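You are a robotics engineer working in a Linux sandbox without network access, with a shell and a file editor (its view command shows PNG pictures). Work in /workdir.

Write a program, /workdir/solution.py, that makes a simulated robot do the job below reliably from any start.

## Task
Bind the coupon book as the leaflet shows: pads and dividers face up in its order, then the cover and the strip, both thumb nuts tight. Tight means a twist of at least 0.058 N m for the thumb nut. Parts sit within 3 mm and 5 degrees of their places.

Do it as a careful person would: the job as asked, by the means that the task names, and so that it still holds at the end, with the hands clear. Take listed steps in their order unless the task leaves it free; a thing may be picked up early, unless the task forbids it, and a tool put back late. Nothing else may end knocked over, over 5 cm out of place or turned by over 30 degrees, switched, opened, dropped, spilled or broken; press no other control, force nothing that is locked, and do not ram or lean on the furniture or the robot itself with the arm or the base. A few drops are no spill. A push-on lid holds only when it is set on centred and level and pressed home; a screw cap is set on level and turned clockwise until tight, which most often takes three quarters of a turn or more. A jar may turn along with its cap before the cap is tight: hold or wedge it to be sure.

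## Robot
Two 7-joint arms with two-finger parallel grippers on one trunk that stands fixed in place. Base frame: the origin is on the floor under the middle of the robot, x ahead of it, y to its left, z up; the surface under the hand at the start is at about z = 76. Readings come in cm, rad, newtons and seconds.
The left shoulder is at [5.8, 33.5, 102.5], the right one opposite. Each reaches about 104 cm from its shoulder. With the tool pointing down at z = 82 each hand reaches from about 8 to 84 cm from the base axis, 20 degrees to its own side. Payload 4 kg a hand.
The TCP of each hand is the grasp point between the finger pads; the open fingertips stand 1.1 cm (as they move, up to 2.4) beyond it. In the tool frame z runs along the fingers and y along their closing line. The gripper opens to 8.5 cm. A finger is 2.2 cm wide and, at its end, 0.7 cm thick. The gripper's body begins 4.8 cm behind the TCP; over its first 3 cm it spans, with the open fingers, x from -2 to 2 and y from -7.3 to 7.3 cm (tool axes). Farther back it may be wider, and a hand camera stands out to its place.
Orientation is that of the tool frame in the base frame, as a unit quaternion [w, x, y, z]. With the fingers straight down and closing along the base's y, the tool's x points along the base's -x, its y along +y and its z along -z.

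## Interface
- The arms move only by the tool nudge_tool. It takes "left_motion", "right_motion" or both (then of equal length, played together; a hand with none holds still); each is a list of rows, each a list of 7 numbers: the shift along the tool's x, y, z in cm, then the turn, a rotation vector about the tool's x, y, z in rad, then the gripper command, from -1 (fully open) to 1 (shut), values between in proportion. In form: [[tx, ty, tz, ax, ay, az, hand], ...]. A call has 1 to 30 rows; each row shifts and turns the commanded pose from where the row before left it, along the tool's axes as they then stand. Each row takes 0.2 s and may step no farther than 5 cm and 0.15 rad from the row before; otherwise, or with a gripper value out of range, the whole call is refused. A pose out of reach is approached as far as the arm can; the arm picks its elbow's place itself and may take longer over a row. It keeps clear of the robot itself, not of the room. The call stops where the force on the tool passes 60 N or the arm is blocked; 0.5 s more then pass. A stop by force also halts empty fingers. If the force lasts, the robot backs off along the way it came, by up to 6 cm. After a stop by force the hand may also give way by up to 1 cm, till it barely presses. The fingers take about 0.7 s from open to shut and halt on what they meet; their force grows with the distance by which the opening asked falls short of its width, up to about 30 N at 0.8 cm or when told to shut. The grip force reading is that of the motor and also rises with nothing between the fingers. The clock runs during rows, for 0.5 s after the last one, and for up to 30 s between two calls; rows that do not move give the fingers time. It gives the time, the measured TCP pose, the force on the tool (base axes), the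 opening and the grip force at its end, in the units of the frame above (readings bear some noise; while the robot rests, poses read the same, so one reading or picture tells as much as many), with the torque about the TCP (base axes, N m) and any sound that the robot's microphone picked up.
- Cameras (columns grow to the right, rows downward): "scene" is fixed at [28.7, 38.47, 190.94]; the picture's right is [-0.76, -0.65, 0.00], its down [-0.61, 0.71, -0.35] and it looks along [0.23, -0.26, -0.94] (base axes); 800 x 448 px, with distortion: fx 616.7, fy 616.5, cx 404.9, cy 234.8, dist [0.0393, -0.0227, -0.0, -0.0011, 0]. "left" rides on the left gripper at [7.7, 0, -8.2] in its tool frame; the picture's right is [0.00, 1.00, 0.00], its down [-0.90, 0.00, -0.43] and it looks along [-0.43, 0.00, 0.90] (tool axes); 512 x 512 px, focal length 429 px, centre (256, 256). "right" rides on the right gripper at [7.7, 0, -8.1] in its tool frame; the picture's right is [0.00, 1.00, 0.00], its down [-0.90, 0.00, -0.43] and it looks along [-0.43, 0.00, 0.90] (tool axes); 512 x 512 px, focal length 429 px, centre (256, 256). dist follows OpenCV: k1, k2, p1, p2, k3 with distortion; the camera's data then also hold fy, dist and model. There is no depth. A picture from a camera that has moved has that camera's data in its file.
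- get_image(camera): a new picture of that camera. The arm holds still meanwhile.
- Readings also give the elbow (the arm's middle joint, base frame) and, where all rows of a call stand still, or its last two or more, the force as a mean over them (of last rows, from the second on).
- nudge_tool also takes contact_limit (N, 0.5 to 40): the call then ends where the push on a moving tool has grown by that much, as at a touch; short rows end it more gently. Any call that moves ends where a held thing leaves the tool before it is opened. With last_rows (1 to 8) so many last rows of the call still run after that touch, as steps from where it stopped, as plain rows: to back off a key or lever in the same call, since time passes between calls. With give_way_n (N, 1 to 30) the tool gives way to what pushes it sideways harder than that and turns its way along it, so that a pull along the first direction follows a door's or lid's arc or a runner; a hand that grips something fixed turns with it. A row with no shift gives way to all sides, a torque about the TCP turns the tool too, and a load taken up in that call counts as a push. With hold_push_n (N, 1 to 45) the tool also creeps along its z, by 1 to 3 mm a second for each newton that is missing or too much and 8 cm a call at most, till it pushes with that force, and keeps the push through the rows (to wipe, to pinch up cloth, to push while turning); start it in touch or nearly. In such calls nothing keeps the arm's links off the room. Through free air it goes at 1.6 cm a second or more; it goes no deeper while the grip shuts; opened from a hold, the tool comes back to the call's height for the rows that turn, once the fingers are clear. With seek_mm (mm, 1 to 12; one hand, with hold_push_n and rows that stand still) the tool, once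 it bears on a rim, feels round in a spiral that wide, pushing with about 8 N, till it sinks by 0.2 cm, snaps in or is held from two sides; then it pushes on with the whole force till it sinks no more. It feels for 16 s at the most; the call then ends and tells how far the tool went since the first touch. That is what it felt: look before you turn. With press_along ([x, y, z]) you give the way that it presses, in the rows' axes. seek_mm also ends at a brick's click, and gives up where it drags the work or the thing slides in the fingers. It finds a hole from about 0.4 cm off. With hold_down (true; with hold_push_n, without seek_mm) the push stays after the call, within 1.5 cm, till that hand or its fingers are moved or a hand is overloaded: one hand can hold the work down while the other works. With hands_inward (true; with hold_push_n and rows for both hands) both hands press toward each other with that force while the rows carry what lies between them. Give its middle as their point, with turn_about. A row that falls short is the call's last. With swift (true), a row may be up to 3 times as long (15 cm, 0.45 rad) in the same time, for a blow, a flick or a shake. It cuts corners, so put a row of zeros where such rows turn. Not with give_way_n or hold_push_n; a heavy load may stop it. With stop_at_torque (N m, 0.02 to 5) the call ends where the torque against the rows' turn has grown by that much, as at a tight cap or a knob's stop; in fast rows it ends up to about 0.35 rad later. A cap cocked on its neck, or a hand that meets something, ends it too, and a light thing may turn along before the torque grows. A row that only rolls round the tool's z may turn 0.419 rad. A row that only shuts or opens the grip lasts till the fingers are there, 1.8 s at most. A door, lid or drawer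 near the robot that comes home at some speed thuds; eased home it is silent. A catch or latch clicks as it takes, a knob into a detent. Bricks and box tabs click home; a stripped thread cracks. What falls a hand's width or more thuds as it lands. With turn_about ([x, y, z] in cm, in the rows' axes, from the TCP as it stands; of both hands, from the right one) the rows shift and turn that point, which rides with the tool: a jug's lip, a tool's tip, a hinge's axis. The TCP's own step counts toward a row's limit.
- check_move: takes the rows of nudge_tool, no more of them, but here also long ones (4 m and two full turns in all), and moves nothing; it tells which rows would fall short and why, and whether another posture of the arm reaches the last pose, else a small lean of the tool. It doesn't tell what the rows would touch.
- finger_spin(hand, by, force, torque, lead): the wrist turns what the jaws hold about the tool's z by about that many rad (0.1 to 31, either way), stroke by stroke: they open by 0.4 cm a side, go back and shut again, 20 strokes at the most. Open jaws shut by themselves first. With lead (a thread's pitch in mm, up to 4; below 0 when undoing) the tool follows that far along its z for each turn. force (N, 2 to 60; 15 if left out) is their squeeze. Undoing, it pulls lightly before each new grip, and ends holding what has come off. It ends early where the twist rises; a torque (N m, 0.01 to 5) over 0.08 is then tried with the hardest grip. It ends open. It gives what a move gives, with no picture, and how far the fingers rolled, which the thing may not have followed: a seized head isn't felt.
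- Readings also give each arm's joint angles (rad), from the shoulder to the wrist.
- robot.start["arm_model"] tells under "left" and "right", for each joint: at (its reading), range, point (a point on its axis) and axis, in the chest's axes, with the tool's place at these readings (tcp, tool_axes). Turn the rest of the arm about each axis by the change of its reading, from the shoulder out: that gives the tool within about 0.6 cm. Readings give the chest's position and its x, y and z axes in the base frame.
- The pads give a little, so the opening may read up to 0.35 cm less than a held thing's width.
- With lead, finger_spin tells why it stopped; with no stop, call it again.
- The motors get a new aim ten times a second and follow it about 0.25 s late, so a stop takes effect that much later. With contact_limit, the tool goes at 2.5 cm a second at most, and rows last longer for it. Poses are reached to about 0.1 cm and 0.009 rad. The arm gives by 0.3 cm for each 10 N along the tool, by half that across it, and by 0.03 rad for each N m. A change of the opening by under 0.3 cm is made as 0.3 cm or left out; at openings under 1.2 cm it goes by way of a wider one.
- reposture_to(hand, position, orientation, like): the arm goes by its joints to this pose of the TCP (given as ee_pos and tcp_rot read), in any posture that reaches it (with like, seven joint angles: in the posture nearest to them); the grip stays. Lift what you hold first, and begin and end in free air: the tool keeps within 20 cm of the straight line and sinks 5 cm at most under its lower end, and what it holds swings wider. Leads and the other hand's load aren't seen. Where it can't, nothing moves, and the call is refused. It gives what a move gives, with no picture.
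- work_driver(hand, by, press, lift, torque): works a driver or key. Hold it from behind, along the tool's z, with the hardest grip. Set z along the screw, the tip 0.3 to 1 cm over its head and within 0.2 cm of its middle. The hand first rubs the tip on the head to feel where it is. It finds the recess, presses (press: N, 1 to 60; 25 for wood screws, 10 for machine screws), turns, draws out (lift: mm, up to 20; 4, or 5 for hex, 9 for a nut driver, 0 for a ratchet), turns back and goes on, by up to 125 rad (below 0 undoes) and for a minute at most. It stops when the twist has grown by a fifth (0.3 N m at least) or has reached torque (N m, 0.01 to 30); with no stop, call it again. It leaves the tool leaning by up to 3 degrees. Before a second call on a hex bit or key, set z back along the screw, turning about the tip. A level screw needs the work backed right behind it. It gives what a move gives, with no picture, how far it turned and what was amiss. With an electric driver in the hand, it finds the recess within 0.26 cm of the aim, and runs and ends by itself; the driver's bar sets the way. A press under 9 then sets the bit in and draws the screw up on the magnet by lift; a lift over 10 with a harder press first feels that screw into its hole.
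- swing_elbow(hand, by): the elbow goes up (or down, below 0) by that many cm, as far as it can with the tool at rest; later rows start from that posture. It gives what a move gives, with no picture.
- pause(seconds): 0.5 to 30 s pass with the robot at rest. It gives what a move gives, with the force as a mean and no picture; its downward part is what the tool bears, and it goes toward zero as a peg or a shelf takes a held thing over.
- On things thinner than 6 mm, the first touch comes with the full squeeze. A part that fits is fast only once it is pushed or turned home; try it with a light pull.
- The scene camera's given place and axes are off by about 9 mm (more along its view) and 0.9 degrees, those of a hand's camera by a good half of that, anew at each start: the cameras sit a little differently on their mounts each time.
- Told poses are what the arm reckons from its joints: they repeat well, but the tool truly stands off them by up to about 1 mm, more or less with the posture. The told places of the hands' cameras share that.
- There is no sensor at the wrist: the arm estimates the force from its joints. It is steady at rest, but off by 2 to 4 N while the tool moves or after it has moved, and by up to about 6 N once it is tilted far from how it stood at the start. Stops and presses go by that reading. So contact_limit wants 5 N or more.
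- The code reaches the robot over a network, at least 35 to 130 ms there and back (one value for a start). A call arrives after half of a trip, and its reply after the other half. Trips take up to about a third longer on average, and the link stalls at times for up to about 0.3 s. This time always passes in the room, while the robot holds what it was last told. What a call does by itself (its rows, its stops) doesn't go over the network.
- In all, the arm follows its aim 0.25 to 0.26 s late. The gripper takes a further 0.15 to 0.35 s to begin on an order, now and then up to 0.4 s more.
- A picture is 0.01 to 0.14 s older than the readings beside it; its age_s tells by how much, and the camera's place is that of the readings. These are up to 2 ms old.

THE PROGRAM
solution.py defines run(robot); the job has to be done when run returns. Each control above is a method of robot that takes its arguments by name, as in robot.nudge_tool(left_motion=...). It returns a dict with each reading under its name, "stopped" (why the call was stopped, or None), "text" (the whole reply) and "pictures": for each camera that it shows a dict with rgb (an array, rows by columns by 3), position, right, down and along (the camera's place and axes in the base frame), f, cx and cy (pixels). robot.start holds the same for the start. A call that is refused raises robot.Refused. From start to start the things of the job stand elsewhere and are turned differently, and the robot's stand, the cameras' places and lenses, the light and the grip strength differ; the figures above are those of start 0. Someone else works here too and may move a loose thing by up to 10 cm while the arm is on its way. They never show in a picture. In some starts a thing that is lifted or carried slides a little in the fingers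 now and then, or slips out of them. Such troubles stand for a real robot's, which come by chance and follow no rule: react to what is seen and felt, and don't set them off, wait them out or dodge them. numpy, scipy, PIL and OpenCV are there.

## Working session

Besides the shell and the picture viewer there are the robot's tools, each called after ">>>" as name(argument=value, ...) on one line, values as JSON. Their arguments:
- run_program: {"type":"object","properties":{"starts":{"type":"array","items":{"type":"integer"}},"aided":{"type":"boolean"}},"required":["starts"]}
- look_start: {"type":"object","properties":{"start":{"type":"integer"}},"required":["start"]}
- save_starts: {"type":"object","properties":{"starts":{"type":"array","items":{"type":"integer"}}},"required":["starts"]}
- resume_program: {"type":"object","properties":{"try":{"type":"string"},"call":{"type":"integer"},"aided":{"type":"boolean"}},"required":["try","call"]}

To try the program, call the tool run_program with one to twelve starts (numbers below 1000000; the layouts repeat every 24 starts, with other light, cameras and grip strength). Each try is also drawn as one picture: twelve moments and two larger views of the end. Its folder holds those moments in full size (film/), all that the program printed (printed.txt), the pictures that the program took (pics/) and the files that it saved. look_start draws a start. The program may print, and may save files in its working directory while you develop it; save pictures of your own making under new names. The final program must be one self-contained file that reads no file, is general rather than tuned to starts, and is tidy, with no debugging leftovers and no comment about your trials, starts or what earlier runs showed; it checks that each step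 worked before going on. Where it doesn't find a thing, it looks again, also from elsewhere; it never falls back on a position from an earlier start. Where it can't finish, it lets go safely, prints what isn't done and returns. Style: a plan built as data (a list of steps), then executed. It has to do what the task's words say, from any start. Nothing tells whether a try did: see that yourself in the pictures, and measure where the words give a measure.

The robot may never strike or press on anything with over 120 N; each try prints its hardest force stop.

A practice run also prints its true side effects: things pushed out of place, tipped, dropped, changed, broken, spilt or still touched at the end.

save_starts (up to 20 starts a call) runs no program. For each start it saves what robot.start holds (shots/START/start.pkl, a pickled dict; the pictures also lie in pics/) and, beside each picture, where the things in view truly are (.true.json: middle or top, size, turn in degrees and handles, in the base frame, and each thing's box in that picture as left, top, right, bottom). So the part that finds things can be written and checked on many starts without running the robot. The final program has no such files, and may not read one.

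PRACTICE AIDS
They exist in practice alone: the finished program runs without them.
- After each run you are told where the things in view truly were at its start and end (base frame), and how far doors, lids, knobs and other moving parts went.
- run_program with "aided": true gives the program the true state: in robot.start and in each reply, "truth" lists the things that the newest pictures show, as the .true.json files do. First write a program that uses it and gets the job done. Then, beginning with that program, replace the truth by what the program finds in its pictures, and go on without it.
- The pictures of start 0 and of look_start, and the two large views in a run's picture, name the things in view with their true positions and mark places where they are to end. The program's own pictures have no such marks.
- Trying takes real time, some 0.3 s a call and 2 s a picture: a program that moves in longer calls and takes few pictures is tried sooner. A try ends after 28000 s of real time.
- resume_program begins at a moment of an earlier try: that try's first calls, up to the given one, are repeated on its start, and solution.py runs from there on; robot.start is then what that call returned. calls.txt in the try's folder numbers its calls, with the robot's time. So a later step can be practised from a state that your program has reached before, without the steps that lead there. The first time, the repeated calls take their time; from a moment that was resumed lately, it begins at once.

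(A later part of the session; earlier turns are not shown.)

```bash
cd /workdir; wc -l src/*.py; cat mk.sh; cat src/a_base.py src/b_rig.py
```

```text
  181 src/a_base.py
  199 src/b_rig.py
  415 src/c_vision.py
  194 src/d_desk.py
  254 src/e_scout.py
  234 src/f_plan.py
  377 src/g_bind.py
   41 src/y_run.py
  107 src/z_dev.py
 2002 total
#!/bin/sh
# mk.sh [extra]: final build without argument, dev build with one
cd /workdir
if [ -z "$1" ]; then cat src/[a-y]_*.py > solution.py; else cat src/[a-y]_*.py src/z_dev.py "$@" > solution.py; fi
python -m py_compile solution.py && wc -l solution.py
"""Binds the coupon book: threads pads, dividers, cover and strip on the posts and tightens both thumb nuts.

Lengths are in cm, poses are 4x4 matrices in the base frame. A flat part's origin is the middle of its
underside; x runs along it, y toward its holes and z out of its face. The board's x runs to the reader's
right and its y toward the leaflet.
"""
from dataclasses import dataclass, replace
from functools import lru_cache
from itertools import islice, product

import cv2
import numpy as np
from scipy.optimize import linear_sum_assignment
from scipy.spatial.transform import Rotation


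# ---------------------------------------------------------------- the job

@dataclass(frozen=True)
class Part:
    name: str
    length: float
    width: float
    thick: float
    colour: tuple
    hole_y: float = 1.8
    tab: float = 0.0
    spine: tuple = None
    daisy: tuple = None


def pad(shade, colour):
    return Part(shade + " pad", 12.0, 5.4, 0.6, colour, daisy=CREAM)


def divider(shade, colour):
    return Part(shade + " divider", 12.0, 5.4, 0.15, colour, tab=1.2)


# Colours are red, green and blue against the grey board, scaled so that the greatest is 1.
PURPLE, CREAM, BRASS = (0.83, 0.64, 1.0), (1.0, 0.93, 0.86), (1.0, 0.74, 0.28)
BACK = Part("back cover", 12.4, 5.6, 0.3, PURPLE)
COVER = Part("front cover", 12.4, 5.6, 0.25, (1.0, 0.88, 0.83), spine=PURPLE)
PANEL, PANEL_Y = Part("floral panel", 11.8, 3.8, COVER.thick, COVER.colour), -0.7
STRIP = Part("binding strip", 10.8, 1.5, 0.3, BRASS, hole_y=0.0)
LAYERS = [
    pad("blue", (0.41, 0.71, 1.0)), divider("teal", (0.46, 1.0, 0.91)),
    pad("green", (0.63, 1.0, 0.46)), divider("brown", (1.0, 0.77, 0.52)),
    pad("yellow", (1.0, 0.9, 0.35)), divider("red", (1.0, 0.35, 0.34)),
    pad("orange", (1.0, 0.56, 0.19)), divider("white", (1.0, 0.97, 0.93)),
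    pad("pink", (1.0, 0.6, 0.67)), COVER, STRIP,
]
PARTS = [BACK] + LAYERS
CARDS = PARTS[:-1]

HOLE_X, HOLE_RADIUS = 4.0, 0.3
POST_RADIUS, POST_HEIGHT = 0.225, 5.4
NUT_RADIUS, NUT_HEIGHT, NUT_SHOULDER, NUT_TOP_RADIUS = 0.8, 1.2, 0.9, 0.6
NUT_ENTRY, NUT_PITCH, TIGHT_TWIST = POST_HEIGHT - 0.4, 0.08, 0.058
BOARD_LENGTH, BOARD_WIDTH, BOARD_TOP = 86.0, 26.0, 76.6
RAIL_HEIGHT, RAIL_WIDTH, RAIL_GAUGE = 0.8, 0.7, 5.2

HANDS = ("left", "right")
SIDES = {-1: "left", 1: "right"}
FULL_OPENING = 8.52
UPPER_ARM, FOREARM, WRIST_LENGTH = 42.1, 31.4, 30.95
ARM_SPAN = (26.0, 72.8)


class Trouble(Exception):
    """A step did not work out."""


# ---------------------------------------------------------------- geometry

UP = np.array([0.0, 0.0, 1.0])
FLIP = np.diag([1.0, -1.0, -1.0, 1.0])


def pose(rotation, position):
    matrix = np.eye(4)
    matrix[:3, :3], matrix[:3, 3] = rotation, position
    return matrix


def shift(x=0.0, y=0.0, z=0.0):
    return pose(np.eye(3), (x, y, z))


def turn(axis, degrees):
    i, j = {"x": (1, 2), "y": (2, 0), "z": (0, 1)}[axis]
    matrix, angle = np.eye(4), np.radians(degrees)
    matrix[i, i] = matrix[j, j] = np.cos(angle)
    matrix[j, i], matrix[i, j] = np.sin(angle), -np.sin(angle)
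    return matrix


def twist(six):
    """The pose made of a shift and a rotation vector."""
    return pose(cv2.Rodrigues(np.array(six[3:6], float))[0], six[:3])


def invert(matrix):
    return pose(matrix[:3, :3].T, -matrix[:3, :3].T @ matrix[:3, 3])


def apply(matrix, points):
    return np.asarray(points, float) @ matrix[:3, :3].T + matrix[:3, 3]


def rotation_vector(matrix):
    return Rotation.from_matrix(matrix[:3, :3]).as_rotvec()


def gap(a, b):
    """Distance and angle in degrees between two poses."""
    between = invert(a) @ b
    return np.linalg.norm(between[:3, 3]), np.degrees(np.linalg.norm(rotation_vector(between)))


def bearing(vector):
    return np.degrees(np.arctan2(vector[1], vector[0]))


def heading(matrix):
    return bearing(matrix[:, 0])


def slope(matrix):
    """Degrees between a pose's z and the vertical."""
    return np.degrees(np.arccos(np.clip(matrix[2, 2], -1, 1)))


def level(matrix):
    return shift(*matrix[:3, 3]) @ turn("z", heading(matrix))


def wrap(degrees):
    return (degrees + 180) % 360 - 180


def unit(vector):
    return vector / np.linalg.norm(vector, axis=-1, keepdims=True)


def grid(*axes):
    return np.array(list(product(*axes)), float)


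def part_points(part):
    """Points that span a flat part, in its own frame."""
    along = np.linspace(-part.length / 2, part.length / 2 + part.tab, 13)
    return grid(along, np.linspace(-part.width / 2, part.width / 2, 6), (0, part.thick))


def fingertip(opening):
    """How far the fingertips stand beyond the TCP."""
    return np.sqrt(5.715 ** 2 - (opening / 2 - 0.49) ** 2) - 3.254


def finger_sections(opening):
    """Sections of a finger from its tip to its knuckle: z, half thickness in x, inner y and outer y."""
    tip, half = fingertip(opening), opening / 2
    return np.array([(tip, 1.1, half, half + 0.7), (tip - 2.0, 1.1, half, half + 0.75),
                     (tip - 3.75, 1.4, half, half + 1.7), (tip - 5.1, 1.9, half, half + 3.1),
                     (-7.5, 2.0, 0.0, 6.3 + opening / 12)])


@lru_cache
def hand_points(opening):
    """Points that span the fingers, the gripper's body, its camera and the wrist, in the tool frame."""
    sections, points = finger_sections(opening), []
    tip = sections[0, 0]
    for z in (tip, tip - 0.5, tip - 1.1, tip - 2, tip - 3, tip - 3.75, tip - 5.1, -5.5, -7.5):
        thick, inner, outer = (np.interp(-z, -sections[:, 0], sections[:, k]) for k in (1, 2, 3))
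        points.append(grid((-thick, 0, thick), (-outer, -inner, inner, outer), (z,)))
    around = np.radians(np.arange(0, 360, 30))
    for z, radius in ((-9, 3.9), (-13, 3.9), (-17, 4.6), (-24, 4.6), (-31, 4.8)):
        points.append(np.c_[radius * np.cos(around), radius * np.sin(around), np.full(12, z)])
    points.append(grid((5.6, 10.0), (-2.3, 0, 2.3), (-7.6, -11)))
    return np.vstack(points)


# ---------------------------------------------------------------- the arms

def split_lean(tool):
    """A tool's orientation as a lean away from straight down (a rotation vector) and a yaw in degrees."""
    axis = np.cross(-UP, tool[:3, 2])
    lean = axis / max(np.linalg.norm(axis), 1e-9) * np.arccos(np.clip(-tool[2, 2], -1, 1))
    return lean, heading(twist(np.r_[0, 0, 0, -lean]) @ tool)


def between(start, goal, yaw_change, stride, swing):
    """Poses from start to goal, at most stride cm and swing degrees apart."""
    (lean0, yaw0), (lean1, yaw1) = split_lean(start), split_lean(goal)
    if yaw_change is None:
        yaw_change = wrap(yaw1 - yaw0)
    angle = abs(yaw_change) + np.degrees(np.linalg.norm(lean1 - lean0))
    travel = goal[:3, 3] - start[:3, 3]
    count = int(max(1, np.ceil(np.linalg.norm(travel) / stride), np.ceil(angle / swing)))
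    return [twist(np.r_[start[:3, 3] + t * travel, lean0 + t * (lean1 - lean0)])
            @ turn("z", yaw0 + t * yaw_change) @ FLIP for t in np.arange(1, count + 1) / count]


class Arm:
    """One arm: its readings, the pose it was last told, and its moves."""

    def __init__(self, rig, name):
        self.rig, self.name = rig, name
        start = rig.robot.start
        chest = pose(np.transpose(start["chest axes"]), start["chest position"])
        self.shoulder = apply(chest, start["arm_model"][name]["point"][1])
        self.sense = np.sign(start["arm_model"][name]["axis"][0][2])
        self.aim, self.settled = self.tool, 1
        self.opening = self.read("width")
        self.mount = invert(self.tool) @ camera_pose(start["pictures"][name])
        self.mount_error = np.eye(4)
        self.calibrated = False
        self.load = np.zeros((0, 3))

    def read(self, what):
        return self.rig.reading[f"{self.name}_{what}"]

    @property
    def tool(self):
        return pose(Rotation.from_quat(np.roll(self.read("tcp_rot"), -1)).as_matrix(), self.read("ee_pos"))

    def wrist_offset(self, tool):
        return tool[:3, 3] - WRIST_LENGTH * tool[:3, 2] - self.shoulder

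    def reach_to_spare(self, tool):
        distance = np.linalg.norm(self.wrist_offset(tool))
        return min(distance - ARM_SPAN[0], ARM_SPAN[1] - distance)

    def winding(self, tool):
        """Degrees between the camera's side of the hand and the way from the shoulder to the wrist."""
        return wrap(split_lean(tool)[1] - bearing(self.wrist_offset(tool)))

    def forearm(self, tool):
        """The forearm's direction, with the elbow up."""
        offset = self.wrist_offset(tool)
        span = np.linalg.norm(offset)
        droop = np.arccos(np.clip((span ** 2 + FOREARM ** 2 - UPPER_ARM ** 2) / (2 * span * FOREARM), -1, 1))
        return twist(np.r_[0, 0, 0, droop * unit(np.cross(UP, offset))])[:3, :3] @ unit(offset)

    def wrist_bend(self, tool):
        return np.degrees(np.arccos(np.clip(self.forearm(tool) @ tool[:3, 2], -1, 1)))

    def skeleton(self, tool):
        """Points along the arm from the shoulder to the gripper's flange."""
        wrist = self.shoulder + self.wrist_offset(tool)
        joints = [self.shoulder, wrist - FOREARM * self.forearm(tool), wrist, apply(tool, (0, 0, -15))]
        return np.vstack([np.linspace(a, b, 9) for a, b in zip(joints, joints[1:])])

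    def reaches(self, tool, spare=0.0, bend=35):
        return self.reach_to_spare(tool) >= spare and abs(self.winding(tool)) < 135 and bend < self.wrist_bend(tool) < 110

    def within_reach(self, tool):
        """The pose, drawn toward the shoulder or pushed from it as far as the arm's span asks."""
        offset = self.wrist_offset(tool)
        span = np.clip(np.linalg.norm(offset), *ARM_SPAN)
        outward = np.sqrt(max(span ** 2 - offset[2] ** 2, 100))
        return shift(*unit(offset[:2]) * outward - offset[:2]) @ tool

    def yaw_change(self, goal):
        """The turn to the goal that keeps the wrist's last joint off its stops."""
        now = self.winding(self.aim)
        now += 360 * round((self.sense * np.degrees(self.read("joint angles")[6]) - now) / 360)
        change = wrap(split_lean(goal)[1] - split_lean(self.aim)[1])
        return change + 360 * round((self.winding(goal) - now - change) / 360)

    def rows(self, poses, openings):
        """The rows that lead through the poses, rounded as the robot takes them, and where they end."""
        at, rows = self.aim, []
        for goal, opening in zip(poses, np.broadcast_to(openings, len(poses))):
            step = invert(at) @ goal
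            six = np.r_[np.round(step[:3, 3], 2), np.round(rotation_vector(step), 3)]
            rows.append([*six.tolist(), float(np.clip(1 - 2 * opening / FULL_OPENING, -1, 1))])
            at = at @ twist(six)
        return rows, at

    def can_follow(self, poses):
        sparse = poses[::-1][::-(-len(poses) // 30)][::-1]
        try:
            reply = self.rig.robot.check_move(**{self.name + "_motion": self.rows(sparse, self.opening)[0]})
        except self.rig.robot.Refused:
            return False
        return not any("short" in key for key in reply)

    def follow(self, poses, opening=None, **options):
        """Moves through the poses, with one opening or one for each; tells whether the hand got to the last."""
        openings = np.broadcast_to(self.opening if opening is None else opening, len(poses))
        self.opening = float(openings[-1])
        for first in range(0, len(poses), 30):
            rows, self.aim = self.rows(poses[first:first + 30], openings[first:first + 30])
            self.rig.call("nudge_tool", **{self.name + "_motion": rows}, **options)
            distance, angle = gap(self.aim, self.tool)
            if self.rig.reading["stopped"] or distance > 0.6 or angle > 3:
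                self.resume_here()
                return False
        self.settled += 1
        self.aim = self.aim @ twist(self.lag() / min(self.settled, 8))
        return True

    def lag(self):
        error = invert(self.aim) @ self.tool
        return np.r_[error[:3, 3], rotation_vector(error)]

    def resume_here(self):
        self.aim, self.settled = self.tool, 1

    def line(self, goal, stride=2.0, opening=None, **options):
        return self.follow(between(self.aim, goal, None, stride, 6), opening, **options)

    def rise(self, height):
        """Goes straight up, however hard the hand was pressing."""
        top = self.tool[2, 3] + height
        for _ in range(3):
            self.resume_here()
            way = between(self.aim, shift(z=top - self.aim[2, 3]) @ self.aim, None, 1.0, 6)
            self.follow([self.within_reach(tool) for tool in way])
            if self.rig.reading["stopped"] or self.tool[2, 3] > top - 0.7:
                return

    def rolled(self, degrees, stride, start=None):
        """Poses that turn the tool about its own axis, clockwise for a thing that it points at."""
        count = int(np.ceil(abs(degrees) / stride))
        return [(self.aim if start is None else start) @ turn("z", degrees * k / count) for k in range(1, count + 1)]

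    def press(self, poses, force, **options):
        """Moves through the poses while pushing straight down."""
        self.follow(poses, hold_push_n=force, press_along=(-self.aim[2, :3]).round(3).tolist(), **options)
        self.resume_here()

    def grip(self, opening):
        self.opening = opening
        rows = self.rows([self.aim], opening)[0]
        self.rig.call("nudge_tool", **{self.name + "_motion": rows})

    def holds(self, width):
        return abs(self.read("width") - width + 0.1) < 0.35 and self.read("grip_force") > 6

    def reposture(self, goal):
        swivel, roll = self.sense * np.radians([bearing(self.wrist_offset(goal)), self.winding(goal)])
        like = [swivel, 0.5, 0, 1.4, 0, 1.2, roll]
        orientation = np.roll(Rotation.from_matrix(goal[:3, :3]).as_quat(), 1)
        done = self.rig.call("reposture_to", hand=self.name, position=goal[:3, 3].tolist(),
                             orientation=orientation.tolist(), like=[float(angle) for angle in like])
        self.resume_here()
        distance, angle = gap(self.tool, goal)
        return done and distance < 1 and angle < 4

    def resting_pose(self):
        outward = np.sign(self.shoulder[1])
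        return shift(*self.shoulder + (20, 20 * outward, 7)) @ turn("z", 45 + 45 * outward) @ FLIP

    def is_resting(self):
        return np.linalg.norm(self.read("ee_pos") - self.resting_pose()[:3, 3]) < 3

    def look(self):
        picture = self.rig.robot.get_image(camera=self.name)["pictures"][self.name]
        return View(picture, self)


class Rig:
    def __init__(self, robot):
        self.robot, self.reading = robot, robot.start
        self.arms = [Arm(self, name) for name in HANDS]

    def other(self, arm):
        return self.arms[arm is self.arms[0]]

    def call(self, control, **arguments):
        """Makes a call that moves; after a refusal the readings are taken afresh."""
        try:
            self.reading = getattr(self.robot, control)(**arguments)
            return True
        except self.robot.Refused:
            self.reading = self.robot.pause(seconds=0.5)
            return False
```

```bash
cd /workdir; cat src/g_bind.py src/y_run.py src/z_dev.py; cat tmp/x_none.py
```

```text
# ---------------------------------------------------------------- binding

class Lost(Trouble):
    """The thing has left the fingers."""


class Awkward(Trouble):
    """The thing lies so that no hand can take it."""


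class Binder:
    """The steps of the job."""

    TRIAL_OFFSETS = ((0, 0), (0, 0), (0, 0.1), (0, -0.1), (0.1, 0), (-0.1, 0), (0, 0))
    IN_HAND = (1.5, 0.1, 0.5, 0.06, 0.2, 0.02)
    NUT_IN_HAND = (0.5, 0.02, 0.05, 1e-3, 0.03, 1e-4)
    DRAG_PUSH, BOOK_PUSH = 6, 18

    def __init__(self, robot):
        self.rig, self.desk = Rig(robot), Desk()
        self.pilot = Pilot(self.rig, self.desk)
        self.scout = Scout(self.rig, self.desk, self.pilot)
        self.planner = Planner(self.rig, self.desk)
        self.held = None

    def survey(self):
        if self.desk.board is None:
            self.scout.find_board()
        self.scout.survey()

    def calibrate(self):
        for arm in self.rig.arms:
            if not arm.calibrated:
                self.scout.calibrate(arm)

    # Taking and carrying

    def approach(self, grasps, what):
        """Brings the open hand before the first of the grasps that it can get to."""
        for grasp in islice(grasps, 4):
            if self.pilot.go(grasp.arm, grasp.source @ grasp.hold @ shift(z=-APPROACH), grasp.opening):
                return grasp
        raise Awkward(f"neither hand can get at the {what}")

    def seize(self, grasp, points, what):
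        """Goes in, shuts the fingers and makes sure that they hold the thing."""
        arm, goal = grasp.arm, grasp.source @ grasp.hold
        arm.resume_here()
        if not (arm.line(goal @ shift(z=-2.5)) and arm.line(goal, 0.4, contact_limit=8)):
            if gap(arm.tool, goal)[0] > 0.25:
                raise Trouble(f"the fingers met something over the {what}")
        arm.grip(grasp.width - SQUEEZE)
        if not arm.holds(grasp.width):
            arm.grip(grasp.opening)
            raise Trouble(f"the fingers missed the {what}")
        hold = invert(grasp.source) @ arm.tool
        grasp.hold = shift(0, grasp.hold[1, 3] - hold[1, 3]) @ hold
        arm.load, self.held = apply(invert(grasp.hold), points), grasp

    def confirm(self, grasp, what):
        if not grasp.arm.holds(grasp.width) or "held thing left" in str(self.rig.reading["stopped"]):
            raise Lost(f"the {what} has left the fingers")

    def lift(self, grasp, height, what):
        grasp.arm.rise(height)
        self.confirm(grasp, what)

    def carry(self, grasp, place, what):
        try:
            arrived = self.pilot.go(grasp.arm, place @ grasp.hold)
        finally:
            self.confirm(grasp, what)
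        if not arrived:
            raise Trouble(f"the {what} can't be brought to the book")

    def slide(self, grasp, place, what, stride=1.0, **options):
        """Takes the held thing straight to a place; tells whether nothing stopped it."""
        arrived = grasp.arm.line(place @ grasp.hold, stride, **options)
        self.confirm(grasp, what)
        return arrived

    def let_go(self, grasp):
        grasp.arm.grip(grasp.opening)
        grasp.arm.load, self.held = np.zeros((0, 3)), None

    def back_off(self, arm, distance=APPROACH):
        arm.resume_here()
        arm.follow([arm.within_reach(tool) for tool in between(arm.aim, arm.aim @ shift(z=-distance), None, 2.0, 6)])

    def find_in_hand(self, grasp, shape, leeway, view, what):
        """Finds how the thing sits in the fingers now; returns its pose."""
        expected, best = view.tool @ invert(grasp.hold), None
        for slip, pitch in sorted(product((0, 0.5, -0.5, 1.1, -1.1), (0, 8, -8, 18, -18)), key=lambda pair: np.abs(pair) @ (10, 1)):
            pivot = grasp.hold[0, 3] + fingertip(grasp.width) * grasp.hold[0, 2]
            start = expected @ shift(pivot) @ turn("y", pitch) @ shift(slip - pivot)
            found = fit(shape, start, [view], leeway, NARROW)
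            best = max(filter(None, (best, found)), key=lambda each: each.support)
            if best.good(0.8, 0.3):
                break
        if not best.good(0.55, 0.3):
            raise Trouble(f"the {what} can't be made out in the fingers")
        grasp.hold = invert(best.pose) @ view.tool
        grasp.arm.load = apply(invert(view.tool) @ best.pose @ invert(expected) @ view.tool, grasp.arm.load)
        return best.pose

    def check_book(self, view):
        if not self.scout.follow_book([view]):
            self.desk.astray.add(BACK)
            raise Trouble("the book is not where it was")

    def put_back(self):
        """Sets down what a hand holds where it was taken from."""
        grasp = self.held
        try:
            if grasp.arm.holds(grasp.width):
                self.lift(grasp, max(BOARD_TOP + HOVER - (grasp.arm.tool @ invert(grasp.hold))[2, 3], 0), "load")
                self.carry(grasp, shift(z=3) @ grasp.source, "load")
                self.slide(grasp, shift(z=0.05) @ grasp.source, "load", 0.4, contact_limit=8)
        finally:
            self.let_go(grasp)

    def clear_hands(self):
        """Lets go safely and lifts both hands off the work."""
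        try:
            if self.held:
                self.put_back()
        except Trouble as trouble:
            print(trouble)
        for arm in sorted(self.rig.arms, key=lambda arm: arm.tool[2, 2]):
            if arm.tool[2, 3] < BOARD_TOP + 11:
                if 0.5 < arm.read("width") and arm.read("grip_force") > 6:
                    arm.grip(min(arm.read("width") + NUT_PLAY, FULL_OPENING))
                arm.rise(2.0)
                self.back_off(arm, 6)

    def withdraw(self):
        self.clear_hands()
        for arm in self.rig.arms:
            try:
                self.pilot.rest(arm)
            except Trouble as trouble:
                print(trouble)

    # Pads, dividers, cover and strip

    def find(self, *parts):
        for part in parts:
            if part in self.desk.astray or part not in self.desk.places:
                self.scout.search(part)

    def lay(self, part):
        desk = self.desk
        self.find(BACK, part)
        if not desk.is_seated(part):
            try:
                grasp = self.pick(part)
            except Awkward:
                self.drag(part)
                self.find(part)
                grasp = self.pick(part)
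            try:
                self.thread(part, grasp)
            except Lost:
                desk.places[part] = grasp.arm.tool @ invert(grasp.hold)
                raise
            finally:
                desk.places.setdefault(part, grasp.source)
            self.inspect(part, grasp.arm)
        desk.stacked.append(part)
        del desk.places[part]

    def pick(self, part):
        desk = self.desk
        desk.astray.add(part)
        for _ in range(3):
            grasp, last = self.approach(self.planner.card_grasps(part), part.name), desk.places[part]
            views = [self.pilot.look(grasp.arm)]
            found = self.scout.spot(part, last, views, 2.5, SETTLED)
            if found is None or discord(part, found.pose, views) > 0.35:
                raise Trouble(f"the {part.name} is not where it was")
            placed = desk.places[part] = holes_to_the_back(part, found.pose, views)
            if gap(placed, last)[0] < 0.4 and gap(placed, last)[1] < 3:
                grasp.source = placed @ invert(last) @ grasp.source
                self.seize(grasp, part_points(part), part.name)
                del desk.places[part]
                return grasp
        raise Trouble(f"the {part.name} won't stay put")

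    def drag(self, part):
        """Slides a part off what it leans on."""
        for arm, tool, way in islice(self.planner.drags(part), 3):
            if self.pilot.go(arm, shift(z=APPROACH) @ tool, 0):
                arm.line(shift(z=2) @ tool)
                arm.line(tool, 0.4, contact_limit=6)
                arm.press([arm.aim] * 4, self.DRAG_PUSH)
                arm.press(between(arm.aim, shift(*way) @ arm.aim, None, 0.3, 6), self.DRAG_PUSH)
                self.desk.places[part] = shift(*way) @ self.desk.places[part]
                arm.rise(APPROACH)
                return
        raise Trouble(f"the {part.name} can neither be taken nor slid free")

    def sight(self, part, grasp):
        """A view past the held part, which is masked in it; also returns where the part is."""
        view = self.pilot.look(grasp.arm)
        placed = self.find_in_hand(grasp, part_shape(part), self.IN_HAND, view, part.name)
        view.hide(apply(placed, part_points(part)), 4)
        return view, placed

    def thread(self, part, grasp):
        """Brings the held part's holes over the posts, lowers it along them and lets go."""
        desk, arm, what = self.desk, grasp.arm, part.name
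        on_posts = distances(apply(grasp.source, part_points(part)), desk.book_boxes()).min() < 0.5
        self.lift(grasp, BOARD_TOP + HOVER - grasp.source[2, 3] if on_posts else 2.0, what)
        for aside in self.TRIAL_OFFSETS:
            self.carry(grasp, hover_place(desk.book, grasp.hold, HOVER), what)
            self.check_book(self.sight(part, grasp)[0])
            above = desk.book @ shift(*aside, POST_HEIGHT) @ shift(0, BACK.hole_y - part.hole_y)
            release = desk.seat(part) @ shift(*aside, overhang(grasp.hold, part.width) + 0.1)
            entered = shift(z=max(-0.8, release[2, 3] - above[2, 3])) @ above
            arm.resume_here()
            self.slide(grasp, shift(z=1.4) @ above, what, 1.5)
            self.slide(grasp, shift(z=0.3) @ above, what, 0.4)
            if self.slide(grasp, entered, what, 0.1, contact_limit=6):
                error = invert(entered) @ self.sight(part, grasp)[1]
                if slope(error) < 2.5 and abs(error[2, 3]) < 0.25:
                    self.slide(grasp, release, what, 0.4, contact_limit=8)
                    self.let_go(grasp)
                    desk.places[part] = desk.seat(part)
                    return
            self.lift(grasp, HOVER - POST_HEIGHT + 0.8, what)
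        raise Trouble(f"the {what} won't go on the posts")

    def inspect(self, part, arm):
        """Makes sure that the part lies flat on top of the stack."""
        desk = self.desk
        self.back_off(arm)
        view, seat = self.pilot.look(arm), desk.seat(part)
        found = fit(lambda eye: outline(part, eye), seat, [view], (0.3, 0.3, 0.3, 0.03, 0.03, 0.03), NARROW)
        below = ([BACK] + desk.stacked)[-1]
        desk.places[part] = found.pose
        if not (found.good(0.6) and desk.is_seated(part) and (part is STRIP or discord(part, seat, [view]) < discord(below, seat, [view]))):
            raise Trouble(f"the {part.name} doesn't show on top of the stack")
        desk.astray.discard(part)
        desk.stacked.append(part)
        self.scout.follow_book([view])
        desk.stacked.pop()

    # Thumb nuts

    def set_nut(self, side):
        desk = self.desk
        self.find(BACK)
        if desk.lost_nut is not None and gap(desk.lost_nut, desk.post(side, NUT_ENTRY))[0] < 2.5:
            post = desk.post(side, NUT_ENTRY)[:3, 3]
            arm = self.scout.watcher(post)
            if self.nut_sits(side, self.pilot.look_at(arm, post, 20, bearing(post - arm.shoulder))):
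                return
        grasp = self.pick_nut(side)
        try:
            self.cap(side, grasp)
        finally:
            desk.lost_nut = grasp.arm.tool @ invert(grasp.hold)
        self.back_off(grasp.arm, 5)
        if not self.nut_sits(side, self.pilot.look(grasp.arm)):
            raise Trouble("the thumb nut doesn't show on its post")

    def nut_sits(self, side, view):
        self.check_book(view)
        if self.scout.nut_on_post(side, view) is not None:
            self.desk.nuts_on[side], self.desk.lost_nut = NUT_ENTRY, None
        return side in self.desk.nuts_on

    def pick_nut(self, side):
        desk = self.desk
        for _ in range(3):
            if not desk.nuts:
                self.scout.search_nut()
            last = min(desk.nuts, key=lambda nut: gap(nut, desk.post(side, 0))[0])
            try:
                grasp = self.approach(self.planner.nut_grasps(last, side), "thumb nut")
            finally:
                desk.forget_nut(last)
            found = fit(nut_shape, last, [self.pilot.look(grasp.arm)], UPRIGHT, NARROW)
            if not found.good(0.6):
                self.scout.search_nut()
            elif gap(found.pose, last)[0] > 0.35:
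                desk.nuts.append(found.pose)
            else:
                grasp.source = found.pose @ invert(last) @ grasp.source
                self.seize(grasp, grid((-NUT_RADIUS, NUT_RADIUS), (-NUT_RADIUS, NUT_RADIUS), (0,)), "thumb nut")
                return grasp
        raise Trouble("the thumb nut won't stay put")

    def cap(self, side, grasp):
        """Sets the held nut over the tip of its post and lets go."""
        desk, arm, what = self.desk, grasp.arm, "thumb nut"
        self.lift(grasp, max(BOARD_TOP + HOVER - grasp.source[2, 3], 1), what)
        for aside in self.TRIAL_OFFSETS:
            self.carry(grasp, desk.post(side, HOVER) @ shift(0, -2.5) @ turn("z", grasp.spin), what)
            view = self.pilot.look(arm)
            placed = self.find_in_hand(grasp, nut_shape, self.NUT_IN_HAND, view, what)
            view.hide(apply(placed, grid((-NUT_RADIUS, NUT_RADIUS), (-NUT_RADIUS, NUT_RADIUS), (0, NUT_HEIGHT))), 2)
            self.check_book(view)
            tip = desk.post(side, POST_HEIGHT) @ shift(*aside) @ turn("z", grasp.spin)
            arm.resume_here()
            self.slide(grasp, shift(z=1.2) @ tip, what, 1.5)
            self.slide(grasp, shift(z=0.3) @ tip, what, 0.4)
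            self.slide(grasp, shift(z=NUT_ENTRY - POST_HEIGHT - 0.25) @ tip, what, 0.1, contact_limit=6)
            if (arm.tool @ invert(grasp.hold))[2, 3] < BOARD_TOP + (NUT_ENTRY + POST_HEIGHT) / 2:
                self.let_go(grasp)
                return
            self.lift(grasp, HOVER - POST_HEIGHT, what)
        raise Trouble("the thumb nut won't go on its post")

    def tighten(self, side):
        """Turns a nut home stroke by stroke while the other hand holds the book down."""
        desk = self.desk
        self.find(BACK)
        arm, press, (first, last) = self.bring_hands(side)
        idle = np.mean(self.twists(arm, (first - last) / 2, 36))
        self.hold_book(self.rig.other(arm), desk.book @ press)
        self.check_book(self.pilot.look(arm))
        wrench = self.planner.wrench_pose(arm, side, last)
        arm.line(shift(z=2.5) @ wrench)
        arm.line(wrench, 0.5, contact_limit=8)
        if gap(arm.tool, wrench)[0] > 0.3:
            raise Trouble("the fingers can't get round the thumb nut")
        while desk.nuts_on[side] > stack_height(desk.stacked):
            self.stroke(arm, side, first - last, first - last)
        for _ in range(5):
            self.stroke(arm, side, first - last, 0)
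            if np.mean(self.twists(arm, first - last, 12)) - idle > TIGHT_TWIST:
                self.clear_hands()
                self.pilot.rest(arm)
                return
        raise Trouble("the thumb nut doesn't get tight")

    def bring_hands(self, side):
        """Brings one hand over a nut and the other over the cover's far end.

        Returns the first, the pose in the book's frame at which the second is to press, and the stroke's ends.
        """
        for arm, press in islice(self.planner.pressing_poses(side), 4):
            ends, on_book = self.planner.stroke_ends(arm, side), invert(self.desk.book) @ press
            above = arm.within_reach(shift(z=6) @ self.planner.wrench_pose(arm, side, np.mean(ends)))
            if (self.pilot.go(self.rig.other(arm), shift(z=4) @ press, 0) and self.pilot.go(arm, above, NUT_OPENING, alone=False)
                    and all(arm.can_follow(arm.rolled(np.mean(ends) - end, 24)) for end in ends)):
                self.check_book(self.pilot.look(arm))
                return arm, on_book, ends
        raise Trouble("the hands can't get at the book together")

    def hold_book(self, arm, tool):
        arm.line(shift(z=1) @ tool)
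        arm.line(tool, 0.5, contact_limit=8)
        arm.press([arm.aim] * 10, self.BOOK_PUSH, hold_down=True)
        if not -0.9 < arm.tool[2, 3] - tool[2, 3] < 0.1:
            raise Trouble("the fingers don't bear on the cover")

    def stroke(self, arm, side, back, forth):
        """Opens the fingers, turns them back round the nut, shuts them and turns the nut, by so many degrees."""
        width = 2 * NUT_RADIUS
        idling = [arm.aim] + arm.rolled(-back, 23.9)
        working = [idling[-1]] + arm.rolled(forth, 23.9, idling[-1])
        arm.follow(idling + working, [NUT_OPENING] * len(idling) + [width - SQUEEZE] * len(working))
        if self.rig.reading["stopped"] or not arm.holds(width):
            raise Trouble("the fingers lost the thumb nut")
        self.desk.nuts_on[side] -= NUT_PITCH * forth / 360

    def twists(self, arm, degrees, count):
        """Readings of the torque against a clockwise turn in so many steps; each is rough, so their mean counts."""
        readings = []
        for _ in range(count):
            arm.follow(arm.rolled(degrees / count, 23.9))
            readings.append(arm.read("moment")[2])
        return readings


# ---------------------------------------------------------------- the plan

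@dataclass(frozen=True)
class Step:
    what: str
    action: str
    arguments: tuple = ()
    attempts: int = 7


PLAN = [
    Step("finding the parts", "survey", attempts=3),
    Step("calibrating the other camera", "calibrate", attempts=3),
    *[Step(f"laying the {part.name} on the posts", "lay", (part,)) for part in LAYERS],
    *[Step(f"setting on the {name} thumb nut", "set_nut", (side,)) for side, name in SIDES.items()],
    *[Step(f"tightening the {name} thumb nut", "tighten", (side,), 4) for side, name in SIDES.items()],
]


def perform(binder, step):
    """Does a step, anew after each trouble; tells whether it was done."""
    for _ in range(step.attempts):
        try:
            getattr(binder, step.action)(*step.arguments)
            return True
        except Trouble as trouble:
            print(f"While {step.what}: {trouble}.")
            binder.clear_hands()
    return False


def run(robot):
    binder, left = Binder(robot), list(PLAN)
    try:
        while left and perform(binder, left[0]):
            left.pop(0)
    finally:
        binder.withdraw()
        print("Not done: " + "; ".join(step.what for step in left) + "." if left else "The coupon book is bound.")

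# ================================================================ DEV
import pickle, time, traceback
np.set_printoptions(precision=2, suppress=True, linewidth=220)
_out = open("dev.txt", "w")
import builtins
say = builtins.print
def print(*a, **k):
    k.pop("file", None); builtins.print(*a, file=_out, flush=True, **k)
    if str(a[0]).startswith(("While", "Not done", "The coupon")): say(*a)
DEV = dict(log=[], tag="", truth=[], calls=0)
def dev_look(self):
    reply = self.rig.robot.get_image(camera=self.name)
    DEV["calls"] += 1
    picture = reply["pictures"][self.name]
    DEV["truth"] = reply.get("truth", [])
    who = [f.name for f in traceback.extract_stack()[:-1] if f.name not in ("look", "look_at", "<listcomp>", "<genexpr>", "dev", "<lambda>", "wrapped")][-1]
    reading = {k: v for k, v in self.rig.reading.items() if k not in ("pictures", "text", "arm_model")}
    light = {k: (cv2.imencode(".png", v)[1] if k == "rgb" else v) for k, v in picture.items()}
    B = DEV.get("binder")
    state = B and pickle.dumps(dict(board=B.desk.board, places={p.name: v for p, v in B.desk.places.items()}, rails=B.desk.rails, nuts=B.desk.nuts, stacked=len(B.desk.stacked), nuts_on=B.desk.nuts_on, astray=[p.name for p in B.desk.astray], hold=B.held and B.held.hold, errors=[a.mount_error for a in B.rig.arms], call=DEV["calls"]))
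    DEV["log"].append(dict(tag=DEV["tag"] + ":" + who, hand=self.name, picture=light, reading=reading, truth=DEV["truth"], error=self.mount_error.copy(), state=state))
    print(f"   [pic {len(DEV['log']) - 1} {who} t{self.rig.reading['time_s']}]")
    return View(picture, self)
T0 = time.time()
def dev_call(self, control, **arguments):
    if time.time() - T0 > DEV.get("limit", 6000): raise RuntimeError("out of real time")
    DEV["calls"] += 1
    try:
        self.reading = getattr(self.robot, control)(**arguments); ok = True
    except self.robot.Refused as e:
        print("   REFUSED", control, str(e)[:200]); self.reading = self.robot.pause(seconds=0.5); ok = False
    r = self.reading
    hand = "left" if "left_motion" in arguments or arguments.get("hand") == "left" else "right"
    sound = [l for l in r["text"].split("\n") if "sound" in l.lower()]
    if r["stopped"] or sound or control != "nudge_tool" or DEV.get("verbose"):
        print("   call", control, hand, len(arguments.get(hand + "_motion", [])), np.array(r[hand + "_ee_pos"]), "F", r[hand + "_wrist_force"], "w", r[hand + "_width"], r[hand + "_grip_force"], "q", np.round(r[hand + "_joint angles"], 1), "t", r["time_s"], str(r["stopped"])[:90], sound)
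    return ok
Arm.look, Rig.call = dev_look, dev_call
def spy(owner, name, after):
    inner = getattr(owner, name)
    def wrapped(*a, **k):
        result = inner(*a, **k); after(result, *a, **k); return result
    setattr(owner, name, wrapped)
def _can(ok, self, poses):
    if not ok: print("   cannot follow", self.name, self.aim[:3, 3], "->", poses[-1][:3, 3], "wind %.0f %.0f" % (self.winding(self.aim), self.winding(poses[-1])), "spare %.1f" % self.reach_to_spare(poses[-1]), np.round(self.read("joint angles"), 1))
spy(Arm, "can_follow", _can)
def _follow(ok, self, poses, *a, **k):
    if not ok and not self.rig.reading["stopped"]: print("   fell short", self.name, gap(self.tool, poses[-1]), np.round(self.read("joint angles"), 1))
spy(Arm, "follow", _follow)
def tdiff(name, P):
    for t in DEV["truth"]:
        if all(w in t["name"] for w in name.split()) and np.linalg.norm(P[:2, 3] - t["centre"][:2]) < 9:
            tab = 1.2 * ("divider" in name); T = shift(*t["centre"][:2], t["foot_top_z"][0]) @ turn("z", t["yaw"]) @ shift(-tab / 2); L = invert(T) @ P
            return f" vs truth {L[:3, 3]} yaw {heading(L):.1f} tilt {slope(P):.1f}/{t['tilt']}"
    return ""
_fit = fit
def fit(*a, **k):
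    DEV["fit"] = f = _fit(*a, **k); return f
def sup(): return "support %.2f sight %.2f" % (DEV["fit"].support, DEV["fit"].in_sight)
def _book(ok, self, views, *a):
    d = invert(DEV.get("book", self.desk.book)) @ self.desk.book; DEV["book"] = self.desk.book; DEV["fit"] = judge(self.desk.shape(BACK), self.desk.book, views)
    print("   book", ok, sup(), "moved", d[:2, 3], "%.2f" % heading(d), tdiff("back cover", self.desk.book))
spy(Scout, "follow_book", _book)
_fih = Binder.find_in_hand
def fih(self, grasp, shape, leeway, view, what, *a):
    before = grasp.hold
    try: P = _fih(self, grasp, shape, leeway, view, what, *a)
    finally: print("   in hand", sup())
    d = before @ invert(grasp.hold); print("      change", d[:3, 3], np.degrees(rotation_vector(d)), tdiff(what, P)); return P
Binder.find_in_hand = fih
def _appr(g, self, *a): 
    ax = g.hold[:3, 2]; print(f"   grasp {g.arm.name} x{g.hold[0,3]+ax[0]*2:.1f} s{split_lean(g.hold)[1]:.0f} t{np.degrees(np.arcsin(ax[0])):.0f} r{np.degrees(np.arcsin(ax[1])):.0f} o{overhang(g.hold, g.width):.2f}")
spy(Binder, "approach", _appr)
def _spot(f, self, part, placed, views, radius, leeway):
    if leeway is SETTLED: print("   spot", f and ("%.2f sight %.2f" % (f.support, f.in_sight), (invert(placed) @ f.pose)[:3, 3], "discord %.2f" % discord(part, f.pose, views), tdiff(part.name, f.pose)))
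spy(Scout, "spot", _spot)
def _seat(ok, self, part):
    e = invert(self.seat(part)) @ self.places[part]
    if abs(e[:2, 3]).max() < 4: print("   seated", ok, e[:3, 3], np.degrees(rotation_vector(e)), sup(), tdiff(part.name, self.places[part]))
spy(Desk, "is_seated", _seat)
def _rec(ok, self, part, *a): print("   recognise", part.name, ok, ok and (self.desk.places[part][:3, 3], tdiff(part.name, self.desk.places[part])))
spy(Scout, "recognise", _rec)
def nuts_truth(): return [(t["centre"], t["yaw"], t["tilt"]) for t in DEV["truth"] if "nut" in t["name"] or "back" in t["name"]]
spy(Scout, "nut_on_post", lambda h, self, side, view: print("   nut on post", h, sup(), nuts_truth()))
spy(Binder, "twists", lambda r, self, arm, *a: print("   twists mean %.3f sd %.3f" % (np.mean(r), np.std(r)), arm.read("grip_force"), arm.read("ee_pos"), self.rig.other(arm).read("wrist_force"), "real %.0f" % (time.time() - T0)))
def _wind(r, self, arm, side, *a):
    print("   stroke %.0f" % arm.winding(arm.tool), arm.read("ee_pos"), np.round(arm.read("joint angles"), 1), "nut %.2f" % self.desk.nuts_on[side], arm.read("grip_force"), "M", arm.read("moment")[2], self.rig.other(arm).read("wrist_force")[2], self.rig.other(arm).read("ee_pos"), "t", self.rig.reading["time_s"], "real %.0f" % (time.time() - T0))
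spy(Binder, "stroke", _wind)
spy(Arm, "press", lambda r, self, *a, **k: print("   pressed", self.name, self.read("ee_pos"), self.read("wrist_force")))
spy(Arm, "grip", lambda r, self, o: self.read("grip_force") > 5 and print("   grip %.2f" % o, self.read("width"), self.read("grip_force"), self.read("wrist_force")))
spy(Binder, "let_go", lambda r, self, g: g.width < 2 and print("   let go at", (g.arm.tool @ invert(g.hold))[:3, 3]))
_perform = perform
def perform(binder, step):
    DEV["binder"], DEV["tag"] = binder, step.what; t0 = time.time()
    print("==", step.what, "t", binder.rig.reading["time_s"])
    ok = _perform(binder, step); print("   real %.0f s" % (time.time() - t0))
    if step.action == "tighten" and ok:
        arm = binder.rig.arms[0] if not binder.rig.arms[0].is_resting() else binder.rig.arms[1]; arm.look(); print("   after", nuts_truth())
    return ok
def dev_save(robot, **more):
    pickle.dump(dict(start=DEV.get("start") or dict(robot.start), log=DEV["log"], **more), open("log.pkl", "wb"))
_run = run
def run(robot):
    try: _run(robot)
    except Exception: print(traceback.format_exc()); say("CRASH", traceback.format_exc()[-300:])
    dev_save(robot)
```

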